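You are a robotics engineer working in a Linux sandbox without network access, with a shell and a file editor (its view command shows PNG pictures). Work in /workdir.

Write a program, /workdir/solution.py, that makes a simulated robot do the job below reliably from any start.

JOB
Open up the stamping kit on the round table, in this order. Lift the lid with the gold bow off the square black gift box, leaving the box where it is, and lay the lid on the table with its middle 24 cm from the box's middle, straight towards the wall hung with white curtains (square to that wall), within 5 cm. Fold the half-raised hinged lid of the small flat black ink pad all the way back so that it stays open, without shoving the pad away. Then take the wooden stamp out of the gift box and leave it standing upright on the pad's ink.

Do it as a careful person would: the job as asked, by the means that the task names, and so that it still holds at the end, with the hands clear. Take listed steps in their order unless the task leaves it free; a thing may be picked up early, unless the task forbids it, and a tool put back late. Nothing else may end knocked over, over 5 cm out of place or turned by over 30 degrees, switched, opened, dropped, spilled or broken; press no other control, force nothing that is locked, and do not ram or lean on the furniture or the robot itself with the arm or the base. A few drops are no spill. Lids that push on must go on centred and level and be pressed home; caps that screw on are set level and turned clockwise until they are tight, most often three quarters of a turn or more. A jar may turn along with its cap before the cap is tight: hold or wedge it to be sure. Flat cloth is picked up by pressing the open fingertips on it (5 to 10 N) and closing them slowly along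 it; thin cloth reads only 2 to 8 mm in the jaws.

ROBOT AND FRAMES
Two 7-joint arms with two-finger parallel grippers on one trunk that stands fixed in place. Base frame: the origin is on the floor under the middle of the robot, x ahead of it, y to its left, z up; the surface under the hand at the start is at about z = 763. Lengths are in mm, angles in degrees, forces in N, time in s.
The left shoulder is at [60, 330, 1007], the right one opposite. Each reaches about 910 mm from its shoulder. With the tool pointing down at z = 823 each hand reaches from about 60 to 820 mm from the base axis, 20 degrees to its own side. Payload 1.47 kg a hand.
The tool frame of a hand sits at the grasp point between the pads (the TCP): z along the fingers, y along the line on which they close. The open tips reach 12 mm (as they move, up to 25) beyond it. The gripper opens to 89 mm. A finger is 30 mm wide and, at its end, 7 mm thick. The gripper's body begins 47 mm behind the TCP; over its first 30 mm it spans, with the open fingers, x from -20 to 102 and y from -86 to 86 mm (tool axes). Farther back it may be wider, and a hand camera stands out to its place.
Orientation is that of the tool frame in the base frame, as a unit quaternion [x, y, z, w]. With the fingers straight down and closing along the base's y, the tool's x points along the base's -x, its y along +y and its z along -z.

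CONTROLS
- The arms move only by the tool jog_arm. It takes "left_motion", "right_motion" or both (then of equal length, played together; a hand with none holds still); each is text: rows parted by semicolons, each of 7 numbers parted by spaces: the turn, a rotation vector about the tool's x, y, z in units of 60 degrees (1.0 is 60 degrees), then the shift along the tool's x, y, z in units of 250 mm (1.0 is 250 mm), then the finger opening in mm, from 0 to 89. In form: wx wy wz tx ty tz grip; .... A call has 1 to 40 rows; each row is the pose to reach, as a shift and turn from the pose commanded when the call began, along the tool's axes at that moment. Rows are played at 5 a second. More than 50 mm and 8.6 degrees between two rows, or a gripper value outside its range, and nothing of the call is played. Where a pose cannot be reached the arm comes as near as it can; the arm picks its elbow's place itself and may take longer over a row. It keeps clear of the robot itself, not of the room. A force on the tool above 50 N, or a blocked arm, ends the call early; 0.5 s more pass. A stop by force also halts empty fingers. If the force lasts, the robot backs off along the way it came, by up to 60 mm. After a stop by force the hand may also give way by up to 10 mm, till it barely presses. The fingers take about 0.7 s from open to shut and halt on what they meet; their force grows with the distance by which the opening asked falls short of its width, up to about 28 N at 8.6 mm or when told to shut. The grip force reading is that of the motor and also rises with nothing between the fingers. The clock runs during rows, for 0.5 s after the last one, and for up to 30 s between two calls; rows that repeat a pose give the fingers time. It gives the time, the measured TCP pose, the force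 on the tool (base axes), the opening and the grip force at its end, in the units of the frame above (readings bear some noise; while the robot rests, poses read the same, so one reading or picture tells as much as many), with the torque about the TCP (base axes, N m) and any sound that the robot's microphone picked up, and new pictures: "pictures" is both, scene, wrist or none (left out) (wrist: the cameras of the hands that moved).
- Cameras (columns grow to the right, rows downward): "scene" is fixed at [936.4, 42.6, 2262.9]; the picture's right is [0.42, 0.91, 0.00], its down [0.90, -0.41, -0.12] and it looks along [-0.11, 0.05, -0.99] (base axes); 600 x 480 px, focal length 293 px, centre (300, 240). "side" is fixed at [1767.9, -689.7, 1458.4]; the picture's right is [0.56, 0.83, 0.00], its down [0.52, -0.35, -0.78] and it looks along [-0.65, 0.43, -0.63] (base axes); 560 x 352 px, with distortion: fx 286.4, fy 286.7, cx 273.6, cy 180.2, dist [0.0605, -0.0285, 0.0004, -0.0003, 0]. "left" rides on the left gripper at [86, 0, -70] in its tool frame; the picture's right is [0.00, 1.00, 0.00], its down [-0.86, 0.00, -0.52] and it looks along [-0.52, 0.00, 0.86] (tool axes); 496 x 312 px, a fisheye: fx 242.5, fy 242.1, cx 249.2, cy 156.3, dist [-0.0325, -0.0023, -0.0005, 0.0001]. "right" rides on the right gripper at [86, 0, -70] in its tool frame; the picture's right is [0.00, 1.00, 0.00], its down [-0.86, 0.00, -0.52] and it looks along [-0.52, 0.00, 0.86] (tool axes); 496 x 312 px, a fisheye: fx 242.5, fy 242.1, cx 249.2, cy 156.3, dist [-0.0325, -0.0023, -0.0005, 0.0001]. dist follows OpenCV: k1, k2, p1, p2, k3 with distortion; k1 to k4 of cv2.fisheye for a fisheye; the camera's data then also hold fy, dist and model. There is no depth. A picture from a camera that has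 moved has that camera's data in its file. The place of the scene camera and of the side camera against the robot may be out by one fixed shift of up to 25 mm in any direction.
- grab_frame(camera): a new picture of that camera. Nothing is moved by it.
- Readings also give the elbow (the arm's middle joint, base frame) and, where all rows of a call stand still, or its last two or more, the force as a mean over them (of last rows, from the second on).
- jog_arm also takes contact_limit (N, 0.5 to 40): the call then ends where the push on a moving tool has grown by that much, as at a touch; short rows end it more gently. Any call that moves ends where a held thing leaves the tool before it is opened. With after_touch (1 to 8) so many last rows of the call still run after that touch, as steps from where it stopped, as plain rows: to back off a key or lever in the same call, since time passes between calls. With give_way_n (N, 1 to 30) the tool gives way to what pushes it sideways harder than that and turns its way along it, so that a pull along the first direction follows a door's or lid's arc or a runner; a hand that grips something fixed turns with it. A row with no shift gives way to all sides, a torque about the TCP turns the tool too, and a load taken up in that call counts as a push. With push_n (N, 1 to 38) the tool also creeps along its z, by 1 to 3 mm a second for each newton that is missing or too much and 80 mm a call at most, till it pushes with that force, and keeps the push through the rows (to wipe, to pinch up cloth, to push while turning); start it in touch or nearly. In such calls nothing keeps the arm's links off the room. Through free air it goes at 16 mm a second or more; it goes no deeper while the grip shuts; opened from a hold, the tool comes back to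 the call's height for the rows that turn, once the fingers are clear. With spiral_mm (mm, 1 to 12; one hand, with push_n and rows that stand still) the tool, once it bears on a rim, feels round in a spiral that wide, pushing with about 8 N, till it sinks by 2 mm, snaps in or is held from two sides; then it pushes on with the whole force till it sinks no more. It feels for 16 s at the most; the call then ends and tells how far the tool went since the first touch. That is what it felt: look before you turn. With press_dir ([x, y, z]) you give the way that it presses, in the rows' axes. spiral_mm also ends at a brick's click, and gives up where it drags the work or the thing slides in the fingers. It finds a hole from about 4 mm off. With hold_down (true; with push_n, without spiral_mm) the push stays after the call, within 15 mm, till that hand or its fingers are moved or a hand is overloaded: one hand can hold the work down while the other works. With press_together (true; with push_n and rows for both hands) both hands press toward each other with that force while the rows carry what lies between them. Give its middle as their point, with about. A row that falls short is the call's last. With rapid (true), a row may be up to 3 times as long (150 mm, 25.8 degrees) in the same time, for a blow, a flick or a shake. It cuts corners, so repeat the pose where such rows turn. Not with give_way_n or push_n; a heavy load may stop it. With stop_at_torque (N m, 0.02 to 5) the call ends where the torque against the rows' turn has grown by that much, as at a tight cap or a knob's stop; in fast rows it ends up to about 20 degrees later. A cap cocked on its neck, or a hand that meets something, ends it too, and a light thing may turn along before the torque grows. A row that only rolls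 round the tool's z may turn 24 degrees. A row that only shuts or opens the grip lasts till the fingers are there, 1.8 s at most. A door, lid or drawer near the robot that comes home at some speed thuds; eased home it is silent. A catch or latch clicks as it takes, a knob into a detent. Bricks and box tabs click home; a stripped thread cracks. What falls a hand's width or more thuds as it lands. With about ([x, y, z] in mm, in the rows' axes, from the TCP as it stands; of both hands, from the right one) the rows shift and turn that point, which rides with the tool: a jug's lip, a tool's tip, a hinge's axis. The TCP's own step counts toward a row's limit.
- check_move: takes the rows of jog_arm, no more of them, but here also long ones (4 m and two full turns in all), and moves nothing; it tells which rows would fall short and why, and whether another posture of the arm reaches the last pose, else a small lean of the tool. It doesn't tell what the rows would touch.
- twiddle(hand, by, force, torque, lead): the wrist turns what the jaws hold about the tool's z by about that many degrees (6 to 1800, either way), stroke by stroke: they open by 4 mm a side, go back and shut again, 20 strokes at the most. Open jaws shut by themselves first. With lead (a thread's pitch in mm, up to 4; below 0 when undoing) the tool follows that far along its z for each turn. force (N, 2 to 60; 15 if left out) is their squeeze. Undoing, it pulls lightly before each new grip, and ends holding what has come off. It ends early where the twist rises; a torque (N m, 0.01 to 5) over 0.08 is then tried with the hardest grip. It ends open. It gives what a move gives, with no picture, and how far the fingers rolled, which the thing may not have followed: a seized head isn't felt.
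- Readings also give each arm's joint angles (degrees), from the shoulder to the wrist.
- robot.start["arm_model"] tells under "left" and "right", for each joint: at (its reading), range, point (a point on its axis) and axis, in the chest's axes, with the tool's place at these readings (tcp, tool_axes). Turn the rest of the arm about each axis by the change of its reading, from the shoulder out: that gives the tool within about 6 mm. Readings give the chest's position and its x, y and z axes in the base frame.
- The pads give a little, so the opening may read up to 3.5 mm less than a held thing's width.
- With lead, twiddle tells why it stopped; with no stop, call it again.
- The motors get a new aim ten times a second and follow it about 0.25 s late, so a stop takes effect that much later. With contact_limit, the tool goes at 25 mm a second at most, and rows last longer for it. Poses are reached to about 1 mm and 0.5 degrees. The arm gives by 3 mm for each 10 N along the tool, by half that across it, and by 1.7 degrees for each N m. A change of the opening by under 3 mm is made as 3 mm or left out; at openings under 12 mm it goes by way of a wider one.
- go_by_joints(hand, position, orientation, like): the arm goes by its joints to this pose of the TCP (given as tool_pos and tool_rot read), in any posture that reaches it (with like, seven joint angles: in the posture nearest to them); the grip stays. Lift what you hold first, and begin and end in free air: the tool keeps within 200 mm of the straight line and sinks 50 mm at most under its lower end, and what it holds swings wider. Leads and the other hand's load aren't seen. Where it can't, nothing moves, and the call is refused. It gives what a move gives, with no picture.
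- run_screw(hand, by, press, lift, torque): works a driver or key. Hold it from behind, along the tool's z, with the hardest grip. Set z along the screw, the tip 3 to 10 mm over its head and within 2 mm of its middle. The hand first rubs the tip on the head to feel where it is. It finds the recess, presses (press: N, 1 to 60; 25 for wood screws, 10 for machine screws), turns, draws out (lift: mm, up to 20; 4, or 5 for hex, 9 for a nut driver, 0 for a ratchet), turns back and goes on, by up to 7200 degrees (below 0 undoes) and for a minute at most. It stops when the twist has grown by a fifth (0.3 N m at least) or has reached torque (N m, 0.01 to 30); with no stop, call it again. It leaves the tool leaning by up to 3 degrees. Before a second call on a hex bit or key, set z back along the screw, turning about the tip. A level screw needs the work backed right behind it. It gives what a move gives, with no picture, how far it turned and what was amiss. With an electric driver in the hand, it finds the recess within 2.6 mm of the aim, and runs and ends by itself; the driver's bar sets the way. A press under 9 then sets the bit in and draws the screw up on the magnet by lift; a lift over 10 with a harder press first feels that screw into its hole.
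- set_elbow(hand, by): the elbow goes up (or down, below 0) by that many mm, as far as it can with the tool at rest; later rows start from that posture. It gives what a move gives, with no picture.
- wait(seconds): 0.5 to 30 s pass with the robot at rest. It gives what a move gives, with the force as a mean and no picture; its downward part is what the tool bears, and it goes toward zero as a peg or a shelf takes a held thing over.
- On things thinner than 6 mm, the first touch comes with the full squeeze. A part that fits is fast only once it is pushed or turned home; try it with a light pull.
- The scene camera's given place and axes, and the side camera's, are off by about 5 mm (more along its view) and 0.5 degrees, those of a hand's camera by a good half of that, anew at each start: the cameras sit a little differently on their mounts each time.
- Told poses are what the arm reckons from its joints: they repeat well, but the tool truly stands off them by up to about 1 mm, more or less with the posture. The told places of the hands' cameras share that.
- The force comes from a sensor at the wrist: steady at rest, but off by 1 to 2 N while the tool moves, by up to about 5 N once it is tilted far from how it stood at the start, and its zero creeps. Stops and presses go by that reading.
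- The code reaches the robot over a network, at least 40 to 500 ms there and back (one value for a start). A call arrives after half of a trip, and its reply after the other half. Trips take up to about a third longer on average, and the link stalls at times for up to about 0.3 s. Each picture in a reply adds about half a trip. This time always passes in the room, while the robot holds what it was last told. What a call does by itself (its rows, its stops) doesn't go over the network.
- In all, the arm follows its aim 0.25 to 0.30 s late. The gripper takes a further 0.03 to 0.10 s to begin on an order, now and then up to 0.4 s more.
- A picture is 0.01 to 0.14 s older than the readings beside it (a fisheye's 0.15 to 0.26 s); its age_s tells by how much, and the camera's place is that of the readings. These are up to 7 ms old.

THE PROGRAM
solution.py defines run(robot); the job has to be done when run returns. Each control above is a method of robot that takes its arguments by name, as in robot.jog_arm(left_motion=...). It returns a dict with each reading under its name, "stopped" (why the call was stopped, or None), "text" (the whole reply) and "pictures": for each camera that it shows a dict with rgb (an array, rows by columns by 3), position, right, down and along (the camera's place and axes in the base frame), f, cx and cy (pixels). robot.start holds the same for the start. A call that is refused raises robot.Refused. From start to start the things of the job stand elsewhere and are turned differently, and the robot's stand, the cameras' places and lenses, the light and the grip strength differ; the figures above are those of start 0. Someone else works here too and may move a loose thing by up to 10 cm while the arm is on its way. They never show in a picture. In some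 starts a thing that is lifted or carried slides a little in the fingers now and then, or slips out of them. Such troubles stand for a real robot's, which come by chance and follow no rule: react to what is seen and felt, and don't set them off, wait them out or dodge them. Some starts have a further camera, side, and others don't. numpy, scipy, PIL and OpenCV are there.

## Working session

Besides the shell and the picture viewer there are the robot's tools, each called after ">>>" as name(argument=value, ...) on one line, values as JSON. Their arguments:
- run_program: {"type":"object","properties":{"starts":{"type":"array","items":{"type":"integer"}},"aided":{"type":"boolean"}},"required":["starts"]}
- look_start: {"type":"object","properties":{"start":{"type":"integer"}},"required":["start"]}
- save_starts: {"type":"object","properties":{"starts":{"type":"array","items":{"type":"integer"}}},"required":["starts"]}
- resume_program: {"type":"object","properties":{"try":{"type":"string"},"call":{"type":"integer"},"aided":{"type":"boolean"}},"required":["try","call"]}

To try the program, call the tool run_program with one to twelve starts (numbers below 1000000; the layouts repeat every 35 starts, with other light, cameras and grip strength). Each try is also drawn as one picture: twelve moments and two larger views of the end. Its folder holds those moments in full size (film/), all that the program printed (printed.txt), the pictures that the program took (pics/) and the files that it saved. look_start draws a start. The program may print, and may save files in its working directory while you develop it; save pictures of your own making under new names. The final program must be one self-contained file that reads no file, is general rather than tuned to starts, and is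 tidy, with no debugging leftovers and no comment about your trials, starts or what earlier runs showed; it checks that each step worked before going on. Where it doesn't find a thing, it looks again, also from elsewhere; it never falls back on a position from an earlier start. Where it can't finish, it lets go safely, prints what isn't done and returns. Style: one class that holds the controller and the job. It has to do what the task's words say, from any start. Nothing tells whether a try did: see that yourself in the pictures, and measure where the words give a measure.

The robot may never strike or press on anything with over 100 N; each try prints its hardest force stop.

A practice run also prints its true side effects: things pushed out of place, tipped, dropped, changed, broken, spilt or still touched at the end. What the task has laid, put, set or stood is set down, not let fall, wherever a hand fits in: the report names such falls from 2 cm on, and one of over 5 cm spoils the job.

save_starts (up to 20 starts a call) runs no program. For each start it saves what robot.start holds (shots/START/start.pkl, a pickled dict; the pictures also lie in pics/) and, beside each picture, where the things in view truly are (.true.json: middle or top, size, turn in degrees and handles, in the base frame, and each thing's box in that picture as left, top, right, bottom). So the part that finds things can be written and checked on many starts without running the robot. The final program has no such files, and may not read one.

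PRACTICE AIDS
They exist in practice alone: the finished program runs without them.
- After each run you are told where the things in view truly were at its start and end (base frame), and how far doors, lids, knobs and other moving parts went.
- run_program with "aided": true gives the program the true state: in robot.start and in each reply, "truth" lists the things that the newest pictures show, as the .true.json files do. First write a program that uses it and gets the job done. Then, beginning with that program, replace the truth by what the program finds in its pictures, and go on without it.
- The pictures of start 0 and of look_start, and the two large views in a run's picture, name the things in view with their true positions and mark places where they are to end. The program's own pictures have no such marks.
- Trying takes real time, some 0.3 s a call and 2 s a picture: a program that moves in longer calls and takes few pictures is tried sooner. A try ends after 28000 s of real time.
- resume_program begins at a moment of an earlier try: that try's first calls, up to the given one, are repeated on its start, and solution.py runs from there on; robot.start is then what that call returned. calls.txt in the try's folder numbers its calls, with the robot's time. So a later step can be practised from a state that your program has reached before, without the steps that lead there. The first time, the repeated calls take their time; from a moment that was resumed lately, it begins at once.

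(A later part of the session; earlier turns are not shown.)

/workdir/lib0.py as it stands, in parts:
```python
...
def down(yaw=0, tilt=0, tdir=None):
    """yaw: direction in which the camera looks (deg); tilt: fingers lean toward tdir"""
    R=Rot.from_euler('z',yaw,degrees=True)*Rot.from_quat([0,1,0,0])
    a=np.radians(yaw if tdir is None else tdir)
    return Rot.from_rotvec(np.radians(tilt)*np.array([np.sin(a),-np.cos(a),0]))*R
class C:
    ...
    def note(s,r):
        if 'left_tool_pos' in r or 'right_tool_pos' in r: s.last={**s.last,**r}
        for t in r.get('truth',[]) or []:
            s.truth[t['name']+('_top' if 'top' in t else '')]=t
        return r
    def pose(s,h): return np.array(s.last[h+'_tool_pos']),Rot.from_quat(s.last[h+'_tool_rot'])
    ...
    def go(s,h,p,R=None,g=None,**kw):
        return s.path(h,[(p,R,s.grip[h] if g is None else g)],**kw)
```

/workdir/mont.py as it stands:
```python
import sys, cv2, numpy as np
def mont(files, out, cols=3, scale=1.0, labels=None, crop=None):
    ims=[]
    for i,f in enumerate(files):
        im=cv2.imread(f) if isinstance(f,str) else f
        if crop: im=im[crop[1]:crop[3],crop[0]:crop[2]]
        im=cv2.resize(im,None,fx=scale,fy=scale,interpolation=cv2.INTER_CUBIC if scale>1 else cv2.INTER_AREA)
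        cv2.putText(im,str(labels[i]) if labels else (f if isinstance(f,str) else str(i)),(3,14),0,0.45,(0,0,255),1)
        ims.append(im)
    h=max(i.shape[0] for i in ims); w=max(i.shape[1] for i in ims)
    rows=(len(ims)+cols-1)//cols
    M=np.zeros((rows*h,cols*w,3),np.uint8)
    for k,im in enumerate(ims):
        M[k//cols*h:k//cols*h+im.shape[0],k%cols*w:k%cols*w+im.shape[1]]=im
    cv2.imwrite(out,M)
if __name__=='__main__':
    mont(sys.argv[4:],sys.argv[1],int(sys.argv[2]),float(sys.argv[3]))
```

View /workdir/v/a.png

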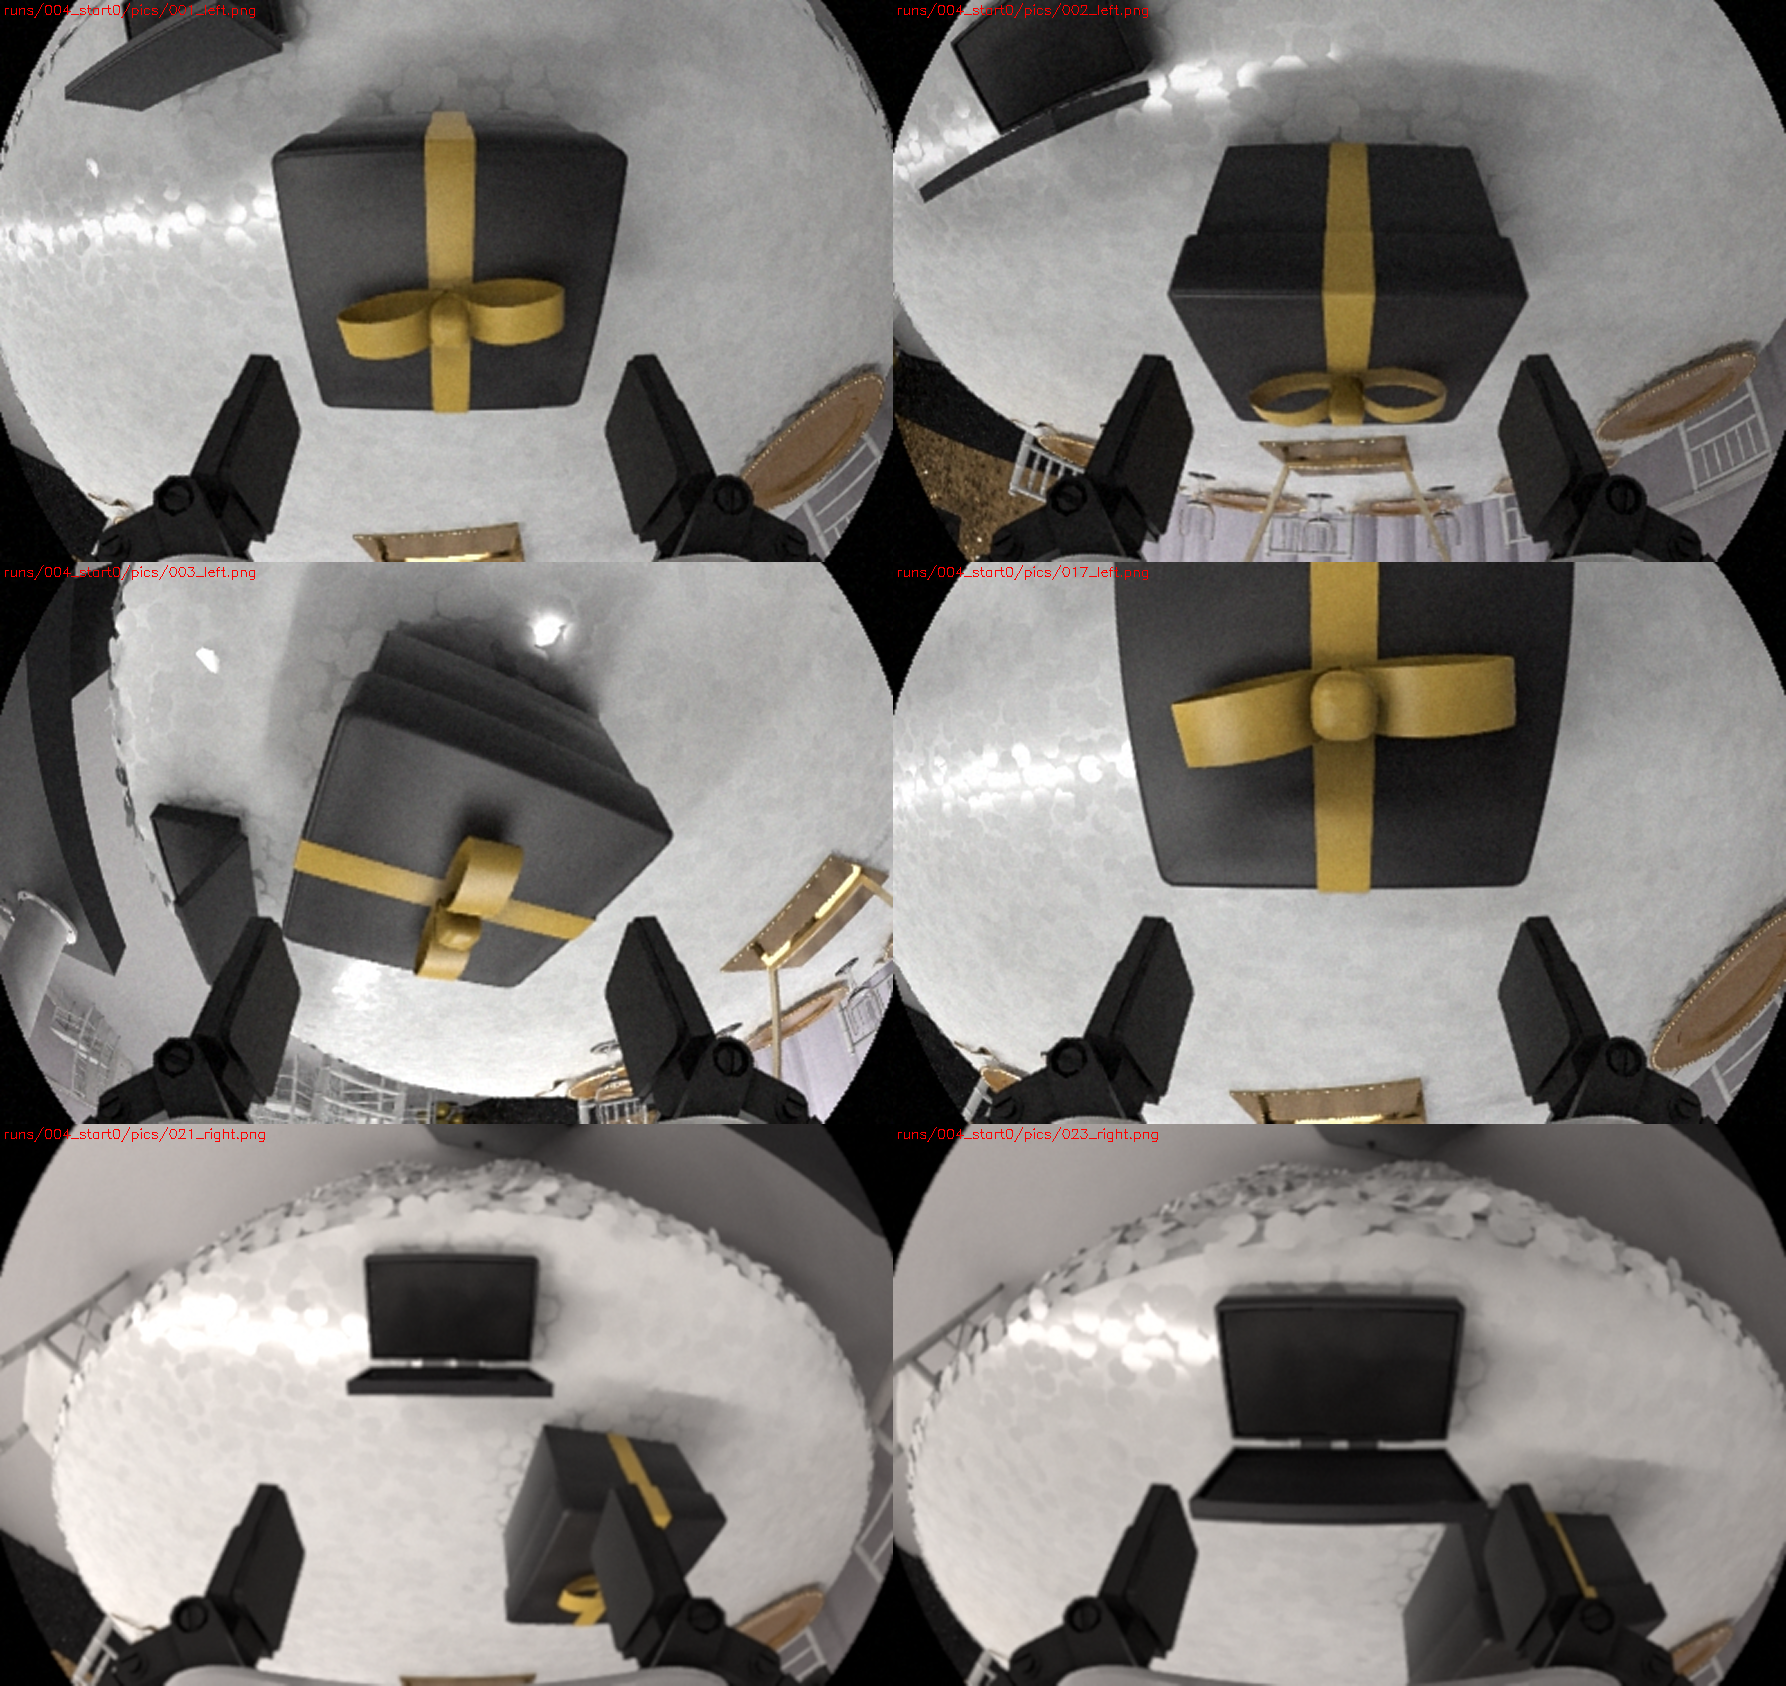

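```bash
cd /workdir; cat > kin.py <<'E'
import numpy as np
from scipy.spatial.transform import Rotation as Rot
def rodr(a,t):
    K=np.array([[0,-a[2],a[1]],[a[2],0,-a[0]],[-a[1],a[0],0]])
    return np.eye(3)+np.sin(t)*K+(1-np.cos(t))*K@K
class Arm:
    def __init__(s,start,h):
        m=start['arm_model'][h]; C=np.array(start['chest axes']).T; c=np.array(start['chest position'])
        s.q0=np.array(m['at']); s.rng=np.array(m['range'])
        s.pt=np.array(m['point'])@C.T+c; s.ax=np.array(m['axis'])@C.T; s.ax/=np.linalg.norm(s.ax,axis=1)[:,None]
        s.p0=C@m['tcp']+c; s.R0=C@np.array(m['tool_axes']).T
    def fk(s,q):
        R=np.eye(3); t=np.zeros(3); P=[];A=[]
        for i in range(7):
            P.append(R@s.pt[i]+t); A.append(R@s.ax[i])
            Q=rodr(s.ax[i],np.radians(q[i]-s.q0[i])); t=t+R@(s.pt[i]-Q@s.pt[i]); R=R@Q
        return R@s.p0+t,R@s.R0,np.array(P),np.array(A)
E
python3 - <<'E'
import pickle,numpy as np
from kin import *
np.set_printoptions(precision=2,suppress=True)
s=pickle.load(open('shots/0/start.pkl','rb'))
for h in('left','right'):
    a=Arm(s,h)
    p,R,P,A=a.fk(np.zeros(7)); print(p,R,P,A,sep='\n')
a=Arm(s,'left'); print(a.fk([132.3, -106.4, -56.9, 123.3, -88.9, 114.3, -175.3])[0])
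for i in range(35):
    s=pickle.load(open(f'shots/{i}/start.pkl','rb')); print(s['left_joint angles'],s['right_joint angles'], s['left_tool_rot'], s['right_tool_rot'])
E
```

```text
[ -40.85  329.97 1889.31]
[[-1. -0. -0.]
 [ 0. -1. -0.]
 [-0. -0.  1.]]
[[  60.17  329.99 1007.1 ]
 [  60.17  329.99 1007.1 ]
 [  60.18  330.02 1300.09]
 [ 112.63  330.   1300.05]
 [  35.07  330.04 1642.56]
 [  35.07  330.04 1642.56]
 [ -40.87  330.02 1739.51]]
[[ 0.  0. -1.]
 [ 0.  1.  0.]
 [ 0. -0. -1.]
 [ 0.  1.  0.]
 [ 0.  0. -1.]
 [ 0.  1.  0.]
 [ 0.  0. -1.]]
[ -41.03 -329.94 1889.38]
[[-1. -0. -0.]
 [ 0. -1. -0.]
 [-0. -0.  1.]]
[[  60.03 -330.01 1007.1 ]
 [  60.03 -330.01 1007.1 ]
 [  60.   -330.01 1300.03]
 [ 112.5  -330.01 1300.13]
 [  35.01 -329.98 1642.62]
 [  35.01 -329.98 1642.62]
 [ -41.   -329.99 1739.58]]
[[ 0.  0.  1.]
 [ 0.  1.  0.]
 [-0.  0.  1.]
 [ 0.  1. -0.]
 [-0. -0.  1.]
 [ 0.  1.  0.]
 [-0. -0.  1.]]
[495.52 162.88 933.7 ]
[76.9, -28.6, -54.7, 124.7, -24.0, 74.4, -147.2] [-53.1, 40.8, 84.5, 94.1, -40.9, 83.2, -144.6] [0.0, 1.0, 0.001, -0.001] [0.0, 1.0, 0.0, 0.0]
[40.3, -11.4, -13.1, 117.8, -2.7, 73.4, -151.9] [76.0, -14.0, -59.2, 119.6, -13.0, 68.2, -157.5] [0.001, 1.0, 0.001, -0.001] [0.001, 1.0, 0.0, 0.0]
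[29.0, -1.2, 3.8, 107.4, 0.1, 73.9, -147.2] [-100.4, -28.7, 84.6, 105.8, 29.2, 78.7, 157.1] [0.0, 1.0, 0.0, 0.0] [-0.001, 1.0, 0.0, 0.0]
[38.5, -17.5, -14.2, 115.7, -4.3, 81.4, -154.4] [81.0, -30.3, -46.0, 115.7, -21.3, 86.7, -139.6] [0.0, 1.0, 0.0, 0.0] [-0.001, 1.0, 0.0, 0.0]
[28.8, -3.8, 2.3, 110.2, 0.2, 73.6, -149.0] [74.7, -43.2, -40.0, 120.3, -26.4, 94.9, -139.3] [0.0, 1.0, 0.0, 0.0] [-0.001, 1.0, -0.001, 0.001]
[37.4, -22.5, -15.6, 122.9, -6.0, 78.9, -156.0] [61.6, -22.6, -22.8, 119.7, -8.7, 81.4, -138.2] [0.001, 1.0, 0.0, 0.0] [0.0, 1.0, 0.0, 0.0]
[49.8, -15.6, -11.3, 114.9, -3.1, 80.4, -140.5] [86.9, -48.7, -51.9, 123.7, -36.3, 91.2, -134.1] [0.0, 1.0, 0.0, 0.0] [0.0, 1.0, 0.0, 0.0]
[40.0, -9.3, -12.4, 121.2, -2.1, 67.9, -151.4] [78.8, -36.2, -43.0, 115.7, -23.9, 92.1, -139.0] [0.001, 1.0, 0.0, 0.0] [0.001, 1.0, 0.0, 0.001]
[38.8, -17.3, -14.4, 117.4, -4.3, 79.5, -154.2] [43.1, -8.5, -13.8, 110.8, -2.1, 77.4, -150.2] [0.0, 1.0, 0.0, 0.0] [-0.001, 1.0, 0.0, 0.001]
[40.1, -11.4, -13.0, 118.4, -2.7, 72.7, -151.9] [73.7, -44.6, -39.8, 121.9, -26.8, 94.7, -139.3] [0.0, 1.0, 0.0, 0.0] [0.0, 1.0, 0.0, 0.0]
[-41.0, -15.2, 3.1, 114.5, 0.8, 80.7, 141.9] [74.7, -43.0, -40.4, 121.0, -26.3, 93.9, -139.2] [0.0, 1.0, 0.0, 0.0] [0.0, 1.0, 0.0, 0.0]
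[37.6, -23.1, -16.4, 127.1, -6.5, 75.2, -155.9] [60.9, -23.9, -22.5, 120.4, -9.0, 82.0, -138.6] [0.0, 1.0, -0.001, -0.001] [0.0, 1.0, 0.0, 0.0]
[27.3, -5.8, 2.3, 113.0, 0.3, 72.8, -150.5] [76.2, -40.2, -41.0, 118.0, -25.2, 94.0, -139.3] [0.0, 1.0, 0.0, -0.001] [0.0, 1.0, 0.0, 0.001]
[40.3, -11.1, -12.9, 117.0, -2.5, 73.8, -151.7] [90.2, -44.9, -53.7, 116.7, -34.6, 93.1, -135.9] [0.0, 1.0, 0.0, 0.0] [0.001, 1.0, 0.0, 0.0]
[69.0, -23.5, -45.7, 117.8, -16.8, 79.7, -151.2] [83.9, -25.4, -48.7, 114.2, -19.0, 83.6, -139.6] [0.001, 1.0, 0.0, -0.001] [0.0, 1.0, 0.0, 0.0]
[28.8, -4.0, 2.2, 107.6, 0.2, 76.4, -149.1] [79.4, -33.1, -48.7, 127.5, -24.7, 77.0, -138.1] [0.001, 1.0, 0.0, 0.0] [0.003, 1.0, 0.002, -0.001]
[70.6, -27.2, -39.4, 116.1, -16.9, 85.7, -144.2] [36.5, -6.7, -7.0, 113.8, -0.9, 72.9, -150.2] [0.0, 1.0, 0.0, 0.0] [0.0, 1.0, 0.0, 0.0]
[37.9, -21.8, -16.4, 127.7, -6.2, 73.4, -155.7] [48.0, -18.8, -11.1, 119.2, -3.6, 79.4, -141.8] [0.001, 1.0, 0.0, 0.0] [0.001, 1.0, 0.0, -0.001]
[-26.8, 7.5, -15.3, 95.6, 2.1, 77.2, 137.5] [63.9, -29.8, -25.1, 120.5, -12.2, 86.9, -137.6] [0.0, 1.0, -0.001, 0.001] [0.0, 1.0, 0.0, 0.0]
[61.3, -26.3, -22.9, 118.4, -9.9, 86.1, -138.8] [79.7, -32.2, -45.1, 117.4, -22.3, 86.7, -139.4] [0.0, 1.0, -0.001, 0.0] [0.0, 1.0, 0.0, 0.001]
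[92.5, -27.1, -67.7, 118.3, -25.9, 74.4, -145.5] [60.4, -25.2, -22.4, 121.1, -9.4, 82.5, -138.8] [0.002, 1.0, 0.0, -0.001] [0.0, 1.0, 0.0, 0.0]
[61.3, -31.4, -23.5, 121.3, -12.0, 87.9, -138.7] [83.4, -16.9, -49.9, 115.1, -13.2, 76.3, -142.1] [0.0, 1.0, 0.0, 0.0] [0.0, 1.0, 0.0, 0.0]
[39.9, -12.4, -1.3, 111.0, -0.3, 81.3, -141.3] [65.8, -31.1, -53.6, 121.5, -25.2, 79.4, -158.5] [0.0, 1.0, 0.0, 0.0] [-0.001, 1.0, -0.002, 0.0]
[37.7, -20.7, -15.0, 118.9, -5.3, 81.2, -155.6] [82.0, -29.3, -47.9, 118.6, -21.6, 82.5, -138.8] [0.0, 1.0, 0.0, 0.0] [0.002, 1.0, -0.001, 0.001]
[74.6, -30.7, -57.5, 122.8, -26.4, 76.4, -152.2] [51.0, -18.5, -13.3, 112.8, -4.2, 85.2, -141.3] [-0.001, 1.0, 0.0, 0.0] [0.0, 1.0, 0.0, 0.0]
[39.1, -15.2, -14.4, 124.2, -3.9, 70.6, -153.5] [58.6, -26.6, -21.2, 120.5, -9.4, 84.7, -139.6] [0.0, 1.0, 0.0, 0.0] [0.0, 1.0, -0.001, 0.0]
[-95.6, 49.2, 113.1, 118.9, -44.2, 86.8, -149.3] [45.2, -16.0, -7.5, 114.4, -2.1, 81.4, -141.8] [-0.001, 1.0, 0.0, 0.0] [0.0, 1.0, 0.0, 0.0]
[33.1, -6.4, -3.6, 111.4, -0.4, 75.0, -150.4] [72.6, -24.8, -60.4, 119.7, -22.5, 74.4, -159.1] [0.0, 1.0, 0.0, 0.0] [0.0, 1.0, -0.002, -0.001]
[60.5, -21.1, -21.3, 114.3, -7.5, 85.7, -138.9] [74.6, -42.7, -41.1, 122.4, -26.4, 92.1, -139.0] [0.0, 1.0, 0.001, -0.001] [0.001, 1.0, 0.001, -0.001]
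[37.5, -22.7, -16.1, 125.2, -6.3, 76.8, -156.0] [82.0, -29.2, -47.7, 118.1, -21.3, 83.0, -139.0] [0.0, 1.0, 0.0, 0.0] [0.001, 1.0, 0.0, 0.0]
[57.9, -28.5, -20.8, 119.3, -9.7, 87.7, -140.2] [59.5, -11.3, -29.6, 114.4, -5.5, 75.5, -148.2] [0.0, 1.0, 0.0, 0.0] [0.001, 1.0, 0.002, -0.001]
[39.1, -14.4, -14.2, 125.0, -3.8, 69.0, -153.4] [60.1, -23.9, -21.8, 119.2, -8.7, 83.3, -138.9] [0.001, 1.0, 0.0, 0.0] [0.0, 1.0, 0.0, 0.0]
[38.1, -20.5, -15.5, 122.9, -5.5, 76.9, -155.2] [64.2, -29.4, -25.3, 119.9, -12.1, 87.2, -137.5] [0.0, 1.0, 0.0, 0.0] [0.001, 1.0, 0.0, -0.001]
[68.2, -20.3, -43.2, 116.2, -14.0, 79.2, -150.5] [75.7, -12.4, -59.2, 118.7, -11.5, 68.1, -158.6] [0.0, 1.0, 0.0, 0.0] [0.0, 1.0, 0.0, 0.001]
[61.0, -22.6, -22.2, 118.8, -8.4, 82.4, -138.5] [75.3, -41.4, -40.5, 118.7, -25.6, 94.7, -139.3] [-0.001, 1.0, -0.001, 0.0] [0.002, 1.0, -0.001, 0.0]
```

```bash
cd /workdir; cat >> kin.py <<'E'
    def ik(s,p,R,q,iters=60):
        q=np.array(q,float)
        for it in range(iters):
            t,S,P,A=s.fk(q)
            e=np.r_[p-t,200*Rot.from_matrix(R@S.T).as_rotvec()]
            J=np.r_[np.cross(A,t-P).T,200*A.T]
            Ji=J.T@np.linalg.inv(J@J.T+25*np.eye(6))
            n=np.zeros(7); n[2]=-np.radians(q[2])*.5
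            d=Ji@e+(np.eye(7)-Ji@J)@n
            d*=min(1,.3/np.abs(d).max())
            q=np.clip(q+np.degrees(d),s.rng[:,0]+3,s.rng[:,1]-3)
            if np.abs(d).max()<1e-4: break
        return q,np.linalg.norm(e)
    def solve(s,p,R):
        sh=s.pt[0]; az=np.degrees(np.arctan2(p[1]-sh[1],p[0]-sh[0]))*s.ax[0][2]
        best=None
        for j7 in (-110,0,110):
            q,e=s.ik(p,R,[az,10,0,100,0,70,j7])
            c=e*100+abs(q[2])+abs(q[4])*.2
            if best is None or c<best[0]: best=(c,q,e)
        return best[1:]
E
cat > e2.py <<'E'
def run(robot):
    c=C(robot); arms={h:Arm(robot.start,h) for h in('left','right')}
    def gj(h,p,R):
        q,e=arms[h].solve(np.array(p,float),R.as_matrix()); 
        r=c.note(robot.go_by_joints(hand=h,position=[float(v) for v in p],orientation=[float(v) for v in R.as_quat()],like=[float(v) for v in q]))
        print('gj',np.round(q),e,r[h+'_joint angles'],r[h+'_tool_pos'],r['t'])
    b=np.array(c.truth['box lid']['centre'])
    gj('left',b+[0,0,120],down(90))
    r=c.go('left',b+[0,0,80],down(90),pictures='wrist')
    r=c.go('left',b+[0,0,50],down(90),g=45)
    r=c.go('left',b+[0,0,10],down(90),g=45,pictures='wrist',contact_limit=3)
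    p,R=c.pose('left')
    r=c.go('left',p+[0,0,6],down(90))
    r=c.go('left',p+[0,0,6],down(90),g=0,pictures='wrist'); print(r['text'])
    r=c.go('left',p+[0,0,56],down(90),pictures='both',step=10); print(r['text'])
    print(robot.wait(seconds=1)['text'])
    r=c.go('left',p+[200,60,56],down(90),pictures='both',step=20)
    r=c.go('left',p+[200,60,-80],down(90),pictures='both',step=20,contact_limit=4); print(r['text'])
    p,R=c.pose('left')
    r=c.go('left',p,g=60)
    r=c.go('left',p+[0,0,150],g=89,pictures='both')
    r=c.go('left',b+[0,0,90],down(90),pictures='wrist')
    r=c.go('left',b+[0,60,60],down(90),pictures='wrist')
    r=c.go('left',b+[0,0,90],down(180),pictures='wrist')
    r=c.go('left',b+[-60,0,50],down(180),pictures='both')
    print(c.truth)
    gj('left',b+[-50,200,150],down(180))
    q=np.array(c.truth['ink pad']['centre']); y=c.truth['ink pad']['yaw']+90
    piv=np.array(c.truth['ink pad lid']['pivot']); u=np.array([np.cos(np.radians(y)),np.sin(np.radians(y)),0])
    R=down(y+90)
    gj('right',q+[0,0,200],R)
    r=c.go('right',q+[100,-100,80],R,g=0,pictures='wrist')
    r=c.go('right',q+[100,-100,0],R,g=0,pictures='wrist',contact_limit=2)
    r=c.go('right',q+[100,-100,130],R,g=0)
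    r=c.go('right',piv-45*u+[0,0,125],R,g=0,pictures='wrist')
    r=c.go('right',piv-45*u+[0,0,78],R,g=0,pictures='wrist',contact_limit=2)
    for a in (80,90,100,110,120,130,140,150,160,170):
        d=-np.cos(np.radians(a))*u+np.sin(np.radians(a))*np.array([0,0,1])
        n=-np.sin(np.radians(a))*u-np.cos(np.radians(a))*np.array([0,0,1])
        r=c.go('right',piv+58*d+9*n+[0,0,23],R,g=0,pictures='wrist',contact_limit=3)
        print(a,c.truth['ink pad lid'],c.truth['ink pad'])
    r=c.go('right',piv+58*u+[0,0,10],R,g=0,pictures='wrist',contact_limit=2)
    print(a,c.truth['ink pad lid'],c.truth['ink pad'])
    r=c.go('right',piv+[0,0,130],R,g=89,pictures='both')
E
cat lib0.py kin.py e2.py > solution.py
```

```text
(no output)
```

>>> run_program(starts=[0], aided=true)

```text
start 0: the program ran to its end; ended at 81 s after 35 calls; force stops 0; side effects: none; picture: runs/005_start0/film.png
truly, at the start (base frame, mm): box lid middle [520.0, 120.0, 860.0], turned -90.0 degrees; far round table top [1051.0, 118.0, 763.0], turned -90.0 degrees; ink pad lid middle [406.0, -28.0, 813.0], turned to 70.0 degrees (shut 0.0, open 178.0); ink pad top [372.0, -33.0, 776.0], turned -80.0 degrees; gift box middle [520.0, 120.0, 811.0], turned -90.0 degrees; ink pad middle [372.0, -33.0, 771.0], turned -80.0 degrees; goblet middle [989.0, -272.0, 837.0], turned -90.0 degrees
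truly, at the end (base frame, mm): box lid middle [720.0, 179.0, 789.0], turned -98.0 degrees; far round table top [1051.0, 118.0, 763.0], turned -90.0 degrees; ink pad lid middle [447.0, -21.0, 766.0], turned to 178.0 degrees (shut 0.0, open 178.0); rubber stamp middle [520.0, 119.0, 805.0], turned -56.0 degrees; ink pad top [373.0, -33.0, 776.0], turned -80.0 degrees; ink pad middle [373.0, -33.0, 771.0], turned -80.0 degrees; gift box middle [520.0, 119.0, 811.0], turned -99.0 degrees
truly, parts that move: ink pad lid turns from 0 (shut) to 178 (open) degrees: 70 at the start, 70 to 178 on the way, 178 at the end; pointed stand chandelier turns from -35 (shut) to 35 (open) degrees: 0 at the start, 0 to 0 on the way, 0 at the end
op_z': [763.0, 779.0]}
right -> [447.1 -20.3 842.2] at [446.7, -20.0, 842.7] F [-0.1, -0.1, 0.1] T [0.0, -0.03, 0.01] w 0.0 22.8 stop None t 71.5
140 {'name': 'ink pad lid', 'centre': [446.0, -21.0, 766.0], 'moves': 'turns', 'axis': [-0.17, 0.99, 0.0], 'pivot': [409.0, -27.0, 775.0], 'now': 178.0, 'shut_open': [0.0, 178.0]} {'name': 'ink pad', 'centre': [373.0, -33.0, 771.0], 'size': [110.0, 72.0, 16.0], 'yaw': -80.0, 'tilt': 0, 'foot_top_z': [763.0, 779.0]}
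right -> [454.  -19.1 834.8] at [454.3, -19.2, 834.3] F [-0.2, 0.0, 0.1] T [-0.01, -0.04, 0.01] w 0.0 23.1 stop None t 73.0
150 {'name': 'ink pad lid', 'centre': [446.0, -21.0, 766.0], 'moves': 'turns', 'axis': [-0.17, 0.99, 0.0], 'pivot': [409.0, -27.0, 775.0], 'now': 178.0, 'shut_open': [0.0, 178.0]} {'name': 'ink pad', 'centre': [373.0, -33.0, 771.0], 'size': [110.0, 72.0, 16.0], 'yaw': -80.0, 'tilt': 0, 'foot_top_z': [763.0, 779.0]}
right -> [459.6 -18.1 826.3] at [459.8, -17.9, 827.2] F [-0.3, 0.0, 0.1] T [-0.01, -0.06, 0.0] w 0.0 22.7 stop None t 74.6
160 {'name': 'ink pad lid', 'centre': [446.0, -21.0, 766.0], 'moves': 'turns', 'axis': [-0.17, 0.99, 0.0], 'pivot': [409.0, -27.0, 775.0], 'now': 178.0, 'shut_open': [0.0, 178.0]} {'name': 'ink pad', 'centre': [373.0, -33.0, 771.0], 'size': [110.0, 72.0, 16.0], 'yaw': -80.0, 'tilt': 0, 'foot_top_z': [763.0, 779.0]}
right -> [463.7 -17.4 816.9] at [463.3, -17.7, 815.8] F [0.0, 0.3, 0.1] T [-0.06, -0.02, 0.01] w 0.0 23.1 stop None t 76.2
170 {'name': 'ink pad lid', 'centre': [446.0, -21.0, 766.0], 'moves': 'turns', 'axis': [-0.17, 0.99, 0.0], 'pivot': [409.0, -27.0, 775.0], 'now': 178.0, 'shut_open': [0.0, 178.0]} {'name': 'ink pad', 'centre': [373.0, -33.0, 771.0], 'size': [110.0, 72.0, 16.0], 'yaw': -80.0, 'tilt': 0, 'foot_top_z': [763.0, 779.0]}
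right -> [466.1 -16.9 785. ] at [466.3, -17.1, 789.9] F [0.4, 0.2, 0.7] T [-0.04, -0.01, 0.0] w 0.0 21.9 stop stopped in row 1 (right hand): the force on the tool changed by as much as was asked; the commanded pose now lies on the row's line, as far along as the tool got t 78.9
170 {'name': 'ink pad lid', 'centre': [447.0, -21.0, 765.0], 'moves': 'turns', 'axis': [-0.16, 0.99, 0.0], 'pivot': [410.0, -27.0, 775.0], 'now': 178.0, 'shut_open': [0.0, 178.0]} {'name': 'ink pad', 'centre': [373.0, -33.0, 772.0], 'size': [110.0, 72.0, 16.0], 'yaw': -81.0, 'tilt': 2, 'foot_top_z': [763.0, 782.0]}
right -> [409. -27. 905.] at [407.5, -26.6, 904.5] F [-0.3, 0.0, 0.2] T [-0.02, -0.04, 0.0] w 88.5 0.0 stop None t 80.8
```

```bash
cd /workdir; cut -c1-250 runs/005_start0/printed.txt | grep -v '^right_\|^chest\|^left_\|^t:' | sed "s/'name': 'ink pad lid', //;s/'moves.*'now'/now/" | head -50; grep -o "'rubber stamp[^}]*}" runs/005_start0/printed.txt; ls runs/005_start0/pics/*.png | tr '\n' ' ' | sed 's/runs.005_start0.pics.//g'
```

```text
gj [ 25.   6.  -0. 107.  -0.  66. -65.] 5.1316009673854075e-06 [25.5, 6.5, -1.0, 107.0, 0.1, 66.5, -65.6] [520.3, 119.9, 979.6] 2.6
left -> [520. 120. 940.] at [519.7, 119.9, 940.9] F [0.2, -0.4, 0.1] T [0.06, 0.03, 0.0] w 88.8 0.1 stop None t 3.7
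left -> [520. 120. 910.] at [519.9, 119.8, 910.0] F [-0.3, -0.2, 0.4] T [0.02, -0.04, -0.01] w 45.2 0.1 stop None t 5.2
left -> [520. 120. 870.] at [519.2, 120.1, 885.4] F [-0.2, 0.0, 1.4] T [0.02, 0.04, 0.0] w 45.2 0.6 stop stopped in row 2 (left hand): the force on the tool changed by as much as was asked; the commanded pose now lies on the row's line, as far along 
left -> [519.2 120.1 891.4] at [520.1, 119.8, 890.9] F [-0.6, 0.2, 0.5] T [-0.02, -0.09, -0.01] w 45.2 0.0 stop None t 8.9
left -> [519.2 120.1 891.4] at [519.4, 120.4, 891.6] F [-0.5, -0.1, 0.2] T [0.01, -0.06, -0.01] w 18.0 27.8 stop None t 10.6
left joints allow a turn about the tool's z of: [110.0, -250.0]
left -> [519.2 120.1 941.4] at [518.3, 119.9, 941.5] F [-0.3, -0.6, -0.1] T [0.1, -0.05, 0.0] w 18.0 27.7 stop None t 12.7
left joints allow a turn about the tool's z of: [110.0, -240.0]
left -> [719.2 180.1 941.4] at [719.9, 180.3, 942.3] F [-0.5, -0.1, 0.4] T [0.01, -0.07, 0.0] w 18.0 28.2 stop None t 18.1
left -> [719.2 180.1 805.4] at [719.3, 179.9, 820.8] F [-0.3, 0.2, 0.1] T [-0.05, -0.11, 0.03] w 18.0 27.7 stop stopped in row 7 (left hand): the force on the tool changed by as much as was asked; the commanded pose now lies on the row's line, as far
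left joints allow a turn about the tool's z of: [110.0, -270.0]
stopped in row 7 (left hand): the force on the tool changed by as much as was asked; the commanded pose now lies on the row's line, as far along as the tool got
left -> [719.3 179.9 820.8] at [718.2, 180.6, 820.7] F [0.0, 0.1, 0.3] T [-0.02, 0.0, 0.0] w 60.5 0.1 stop None t 26.6
left -> [719.3 179.9 970.8] at [719.2, 179.7, 969.7] F [-0.1, -0.2, -0.5] T [0.04, -0.03, 0.0] w 88.8 0.1 stop None t 28.4
left -> [520. 120. 950.] at [520.9, 118.6, 951.0] F [0.2, -0.3, 0.1] T [0.05, 0.02, 0.0] w 88.8 0.0 stop None t 31.1
left -> [520. 180. 920.] at [519.9, 179.7, 920.6] F [-0.3, -0.1, 0.2] T [0.02, -0.05, 0.0] w 88.8 0.0 stop None t 32.6
left -> [520. 120. 950.] at [520.3, 120.3, 949.1] F [-0.3, 0.2, 0.2] T [-0.03, -0.04, 0.0] w 88.8 0.1 stop None t 36.1
left -> [460. 120. 910.] at [459.6, 120.4, 909.9] F [-0.3, 0.3, 0.0] T [-0.04, -0.03, 0.01] w 88.8 0.1 stop None t 37.7
{'box lid': {'name': 'box lid', 'centre': [720.0, 179.0, 789.0], 'size': [139.0, 139.0, 52.0], 'yaw': -98.0, 'tilt': 0, 'foot_top_z': [763.0, 815.0]}, 'far round table_top': {'name': 'far round table', 'top': [1051.0, 118.0, 763.0], 'size': [1040.0, 
gj [  1. -13.   0. 123.  -0.  69.   1.] 1.4672146098147673e-05 [2.3, -12.7, -0.8, 123.2, 0.0, 69.5, 1.6] [470.2, 318.8, 1010.2] 40.7
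gj [ 44.  -7.  -0. 124.  -0.  63. 124.] 1.1601007621357172e-05 [42.4, -7.3, 1.2, 124.4, 0.0, 63.0, 123.6] [372.2, -33.0, 970.8] 47.1
right -> [ 472. -133.  851.] at [472.7, -132.3, 851.0] F [-0.1, 0.1, 0.3] T [-0.01, -0.05, 0.01] w 0.0 22.9 stop None t 49.1
right -> [ 472. -133.  771.] at [472.0, -132.9, 787.4] F [-0.2, 0.2, 0.4] T [-0.03, -0.05, 0.01] w 0.0 22.5 stop stopped in row 3 (right hand): the force on the tool changed by as much as was asked; the commanded pose now lies on the row's line, as f
right -> [ 472. -133.  901.] at [471.5, -132.6, 900.7] F [0.1, 0.3, 0.4] T [-0.04, 0.0, 0.01] w 0.0 22.5 stop None t 54.9
right -> [364.7 -34.8 900. ] at [363.5, -35.6, 900.2] F [-0.3, 0.2, -0.1] T [-0.03, -0.05, 0.01] w 0.0 22.5 stop None t 56.6
right -> [364.7 -34.8 853. ] at [364.7, -34.8, 852.2] F [-0.2, 0.1, 0.2] T [0.0, -0.04, 0.01] w 0.0 22.5 stop None t 59.7
right -> [390.4 -30.3 853.6] at [391.5, -30.4, 854.7] F [-0.3, 0.2, 0.3] T [-0.02, -0.07, 0.0] w 0.0 22.7 stop None t 61.9
80 {'centre': [415.0, -26.0, 813.0], now: 83.2, 'shut_open': [0.0, 178.0]} {'name': 'ink pad', 'centre': [372.0, -33.0, 771.0], 'size': [110.0, 72.
right -> [400.1 -28.6 856. ] at [399.6, -28.1, 855.9] F [-0.2, 0.3, 0.1] T [-0.05, -0.04, 0.01] w 0.0 22.5 stop None t 63.5
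90 {'centre': [419.0, -25.0, 812.0], now: 89.9, 'shut_open': [0.0, 178.0]} {'name': 'ink pad', 'centre': [372.0, -33.0, 771.0], 'size': [110.0, 72.
right -> [410.2 -26.8 856.7] at [410.2, -27.4, 856.4] F [-0.2, 0.3, 0.2] T [-0.05, -0.05, 0.01] w 0.0 22.2 stop None t 65.1
100 {'centre': [426.0, -24.0, 809.0], now: 100.7, 'shut_open': [0.0, 178.0]} {'name': 'ink pad', 'centre': [372.0, -33.0, 771.0], 'size': [110.0, 7
right -> [420.2 -25.  855.6] at [419.9, -24.7, 855.3] F [-0.2, 0.1, 0.1] T [-0.02, -0.05, 0.0] w 0.0 22.8 stop None t 66.7
110 {'centre': [446.0, -21.0, 766.0], now: 178.0, 'shut_open': [0.0, 178.0]} {'name': 'ink pad', 'centre': [373.0, -33.0, 771.0], 'size': [110.0, 7
right -> [429.9 -23.3 852.7] at [430.4, -23.4, 852.6] F [-0.1, 0.5, 0.2] T [-0.09, -0.03, 0.0] w 0.0 22.8 stop None t 68.3
120 {'centre': [446.0, -21.0, 766.0], now: 178.0, 'shut_open': [0.0, 178.0]} {'name': 'ink pad', 'centre': [373.0, -33.0, 771.0], 'size': [110.0, 7
right -> [438.9 -21.7 848.2] at [439.0, -21.8, 848.1] F [-0.1, 0.0, -0.2] T [-0.01, -0.02, 0.01] w 0.0 22.6 stop None t 69.9
130 {'centre': [446.0, -21.0, 766.0], now: 178.0, 'shut_open': [0.0, 178.0]} {'name': 'ink pad', 'centre': [373.0, -33.0, 771.0], 'size': [110.0, 7
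right -> [447.1 -20.3 842.2] at [446.7, -20.0, 842.7] F [-0.1, -0.1, 0.1] T [0.0, -0.03, 0.01] w 0.0 22.8 stop None t 71.5
140 {'centre': [446.0, -21.0, 766.0], now: 178.0, 'shut_open': [0.0, 178.0]} {'name': 'ink pad', 'centre': [373.0, -33.0, 771.0], 'size': [110.0, 7
right -> [454.  -19.1 834.8] at [454.3, -19.2, 834.3] F [-0.2, 0.0, 0.1] T [-0.01, -0.04, 0.01] w 0.0 23.1 stop None t 73.0
150 {'centre': [446.0, -21.0, 766.0], now: 178.0, 'shut_open': [0.0, 178.0]} {'name': 'ink pad', 'centre': [373.0, -33.0, 771.0], 'size': [110.0, 7
right -> [459.6 -18.1 826.3] at [459.8, -17.9, 827.2] F [-0.3, 0.0, 0.1] T [-0.01, -0.06, 0.0] w 0.0 22.7 stop None t 74.6
160 {'centre': [446.0, -21.0, 766.0], now: 178.0, 'shut_open': [0.0, 178.0]} {'name': 'ink pad', 'centre': [373.0, -33.0, 771.0], 'size': [110.0, 7
right -> [463.7 -17.4 816.9] at [463.3, -17.7, 815.8] F [0.0, 0.3, 0.1] T [-0.06, -0.02, 0.01] w 0.0 23.1 stop None t 76.2
170 {'centre': [446.0, -21.0, 766.0], now: 178.0, 'shut_open': [0.0, 178.0]} {'name': 'ink pad', 'centre': [373.0, -33.0, 771.0], 'size': [110.0, 7
right -> [466.1 -16.9 785. ] at [466.3, -17.1, 789.9] F [0.4, 0.2, 0.7] T [-0.04, -0.01, 0.0] w 0.0 21.9 stop stopped in row 1 (right hand): the force on the tool changed by as much as was asked; the commanded pose now lies on the row's line, as far 
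170 {'centre': [447.0, -21.0, 765.0], now: 178.0, 'shut_open': [0.0, 178.0]} {'name': 'ink pad', 'centre': [373.0, -33.0, 772.0], 'size': [110.0, 7
right -> [409. -27. 905.] at [407.5, -26.6, 904.5] F [-0.3, 0.0, 0.2] T [-0.02, -0.04, 0.0] w 88.5 0.0 stop None t 80.8
'rubber stamp': {'name': 'rubber stamp', 'centre': [520.0, 119.0, 805.0], 'size': [62.0, 30.0, 76.0], 'yaw': -56.0, 'tilt': 0, 'foot_top_z': [767.0, 843.0]}
000_left.png 000_right.png 000_scene.png 000_side.png 002_left.png 005_left.png 007_left.png 009_left.png 009_scene.png 011_left.png 011_scene.png 012_left.png 012_scene.png 014_left.png 014_scene.png 015_left.png 016_left.png 017_left.png 019_left.png 019_scene.png 023_right.png 024_right.png 027_right.png 028_right.png 030_right.png 031_right.png 032_right.png 034_right.png 035_right.png 036_right.png 037_right.png 039_right.png 040_right.png 041_right.png 042_right.png 044_right.png 044_scene.png 
```

View /workdir/runs/005_start0/film.png

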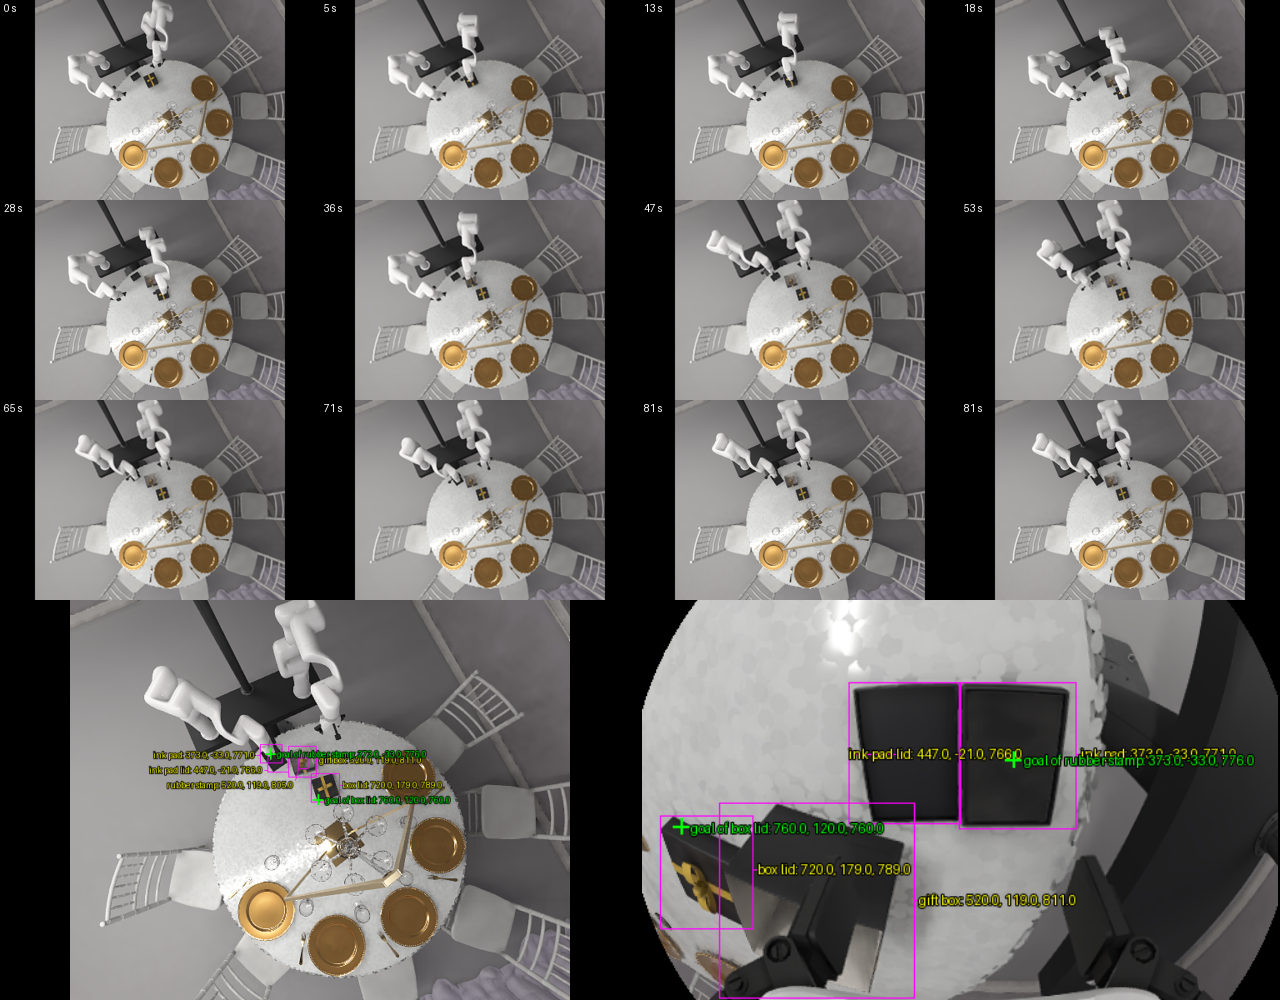

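```bash
cd /workdir; python3 mont.py v/a.png 3 1.3 runs/005_start0/pics/{002_left,005_left,007_left,009_left,014_left,015_left,016_left,017_left,019_left,023_right,028_right,044_right}.png
```

```text
(no output)
```

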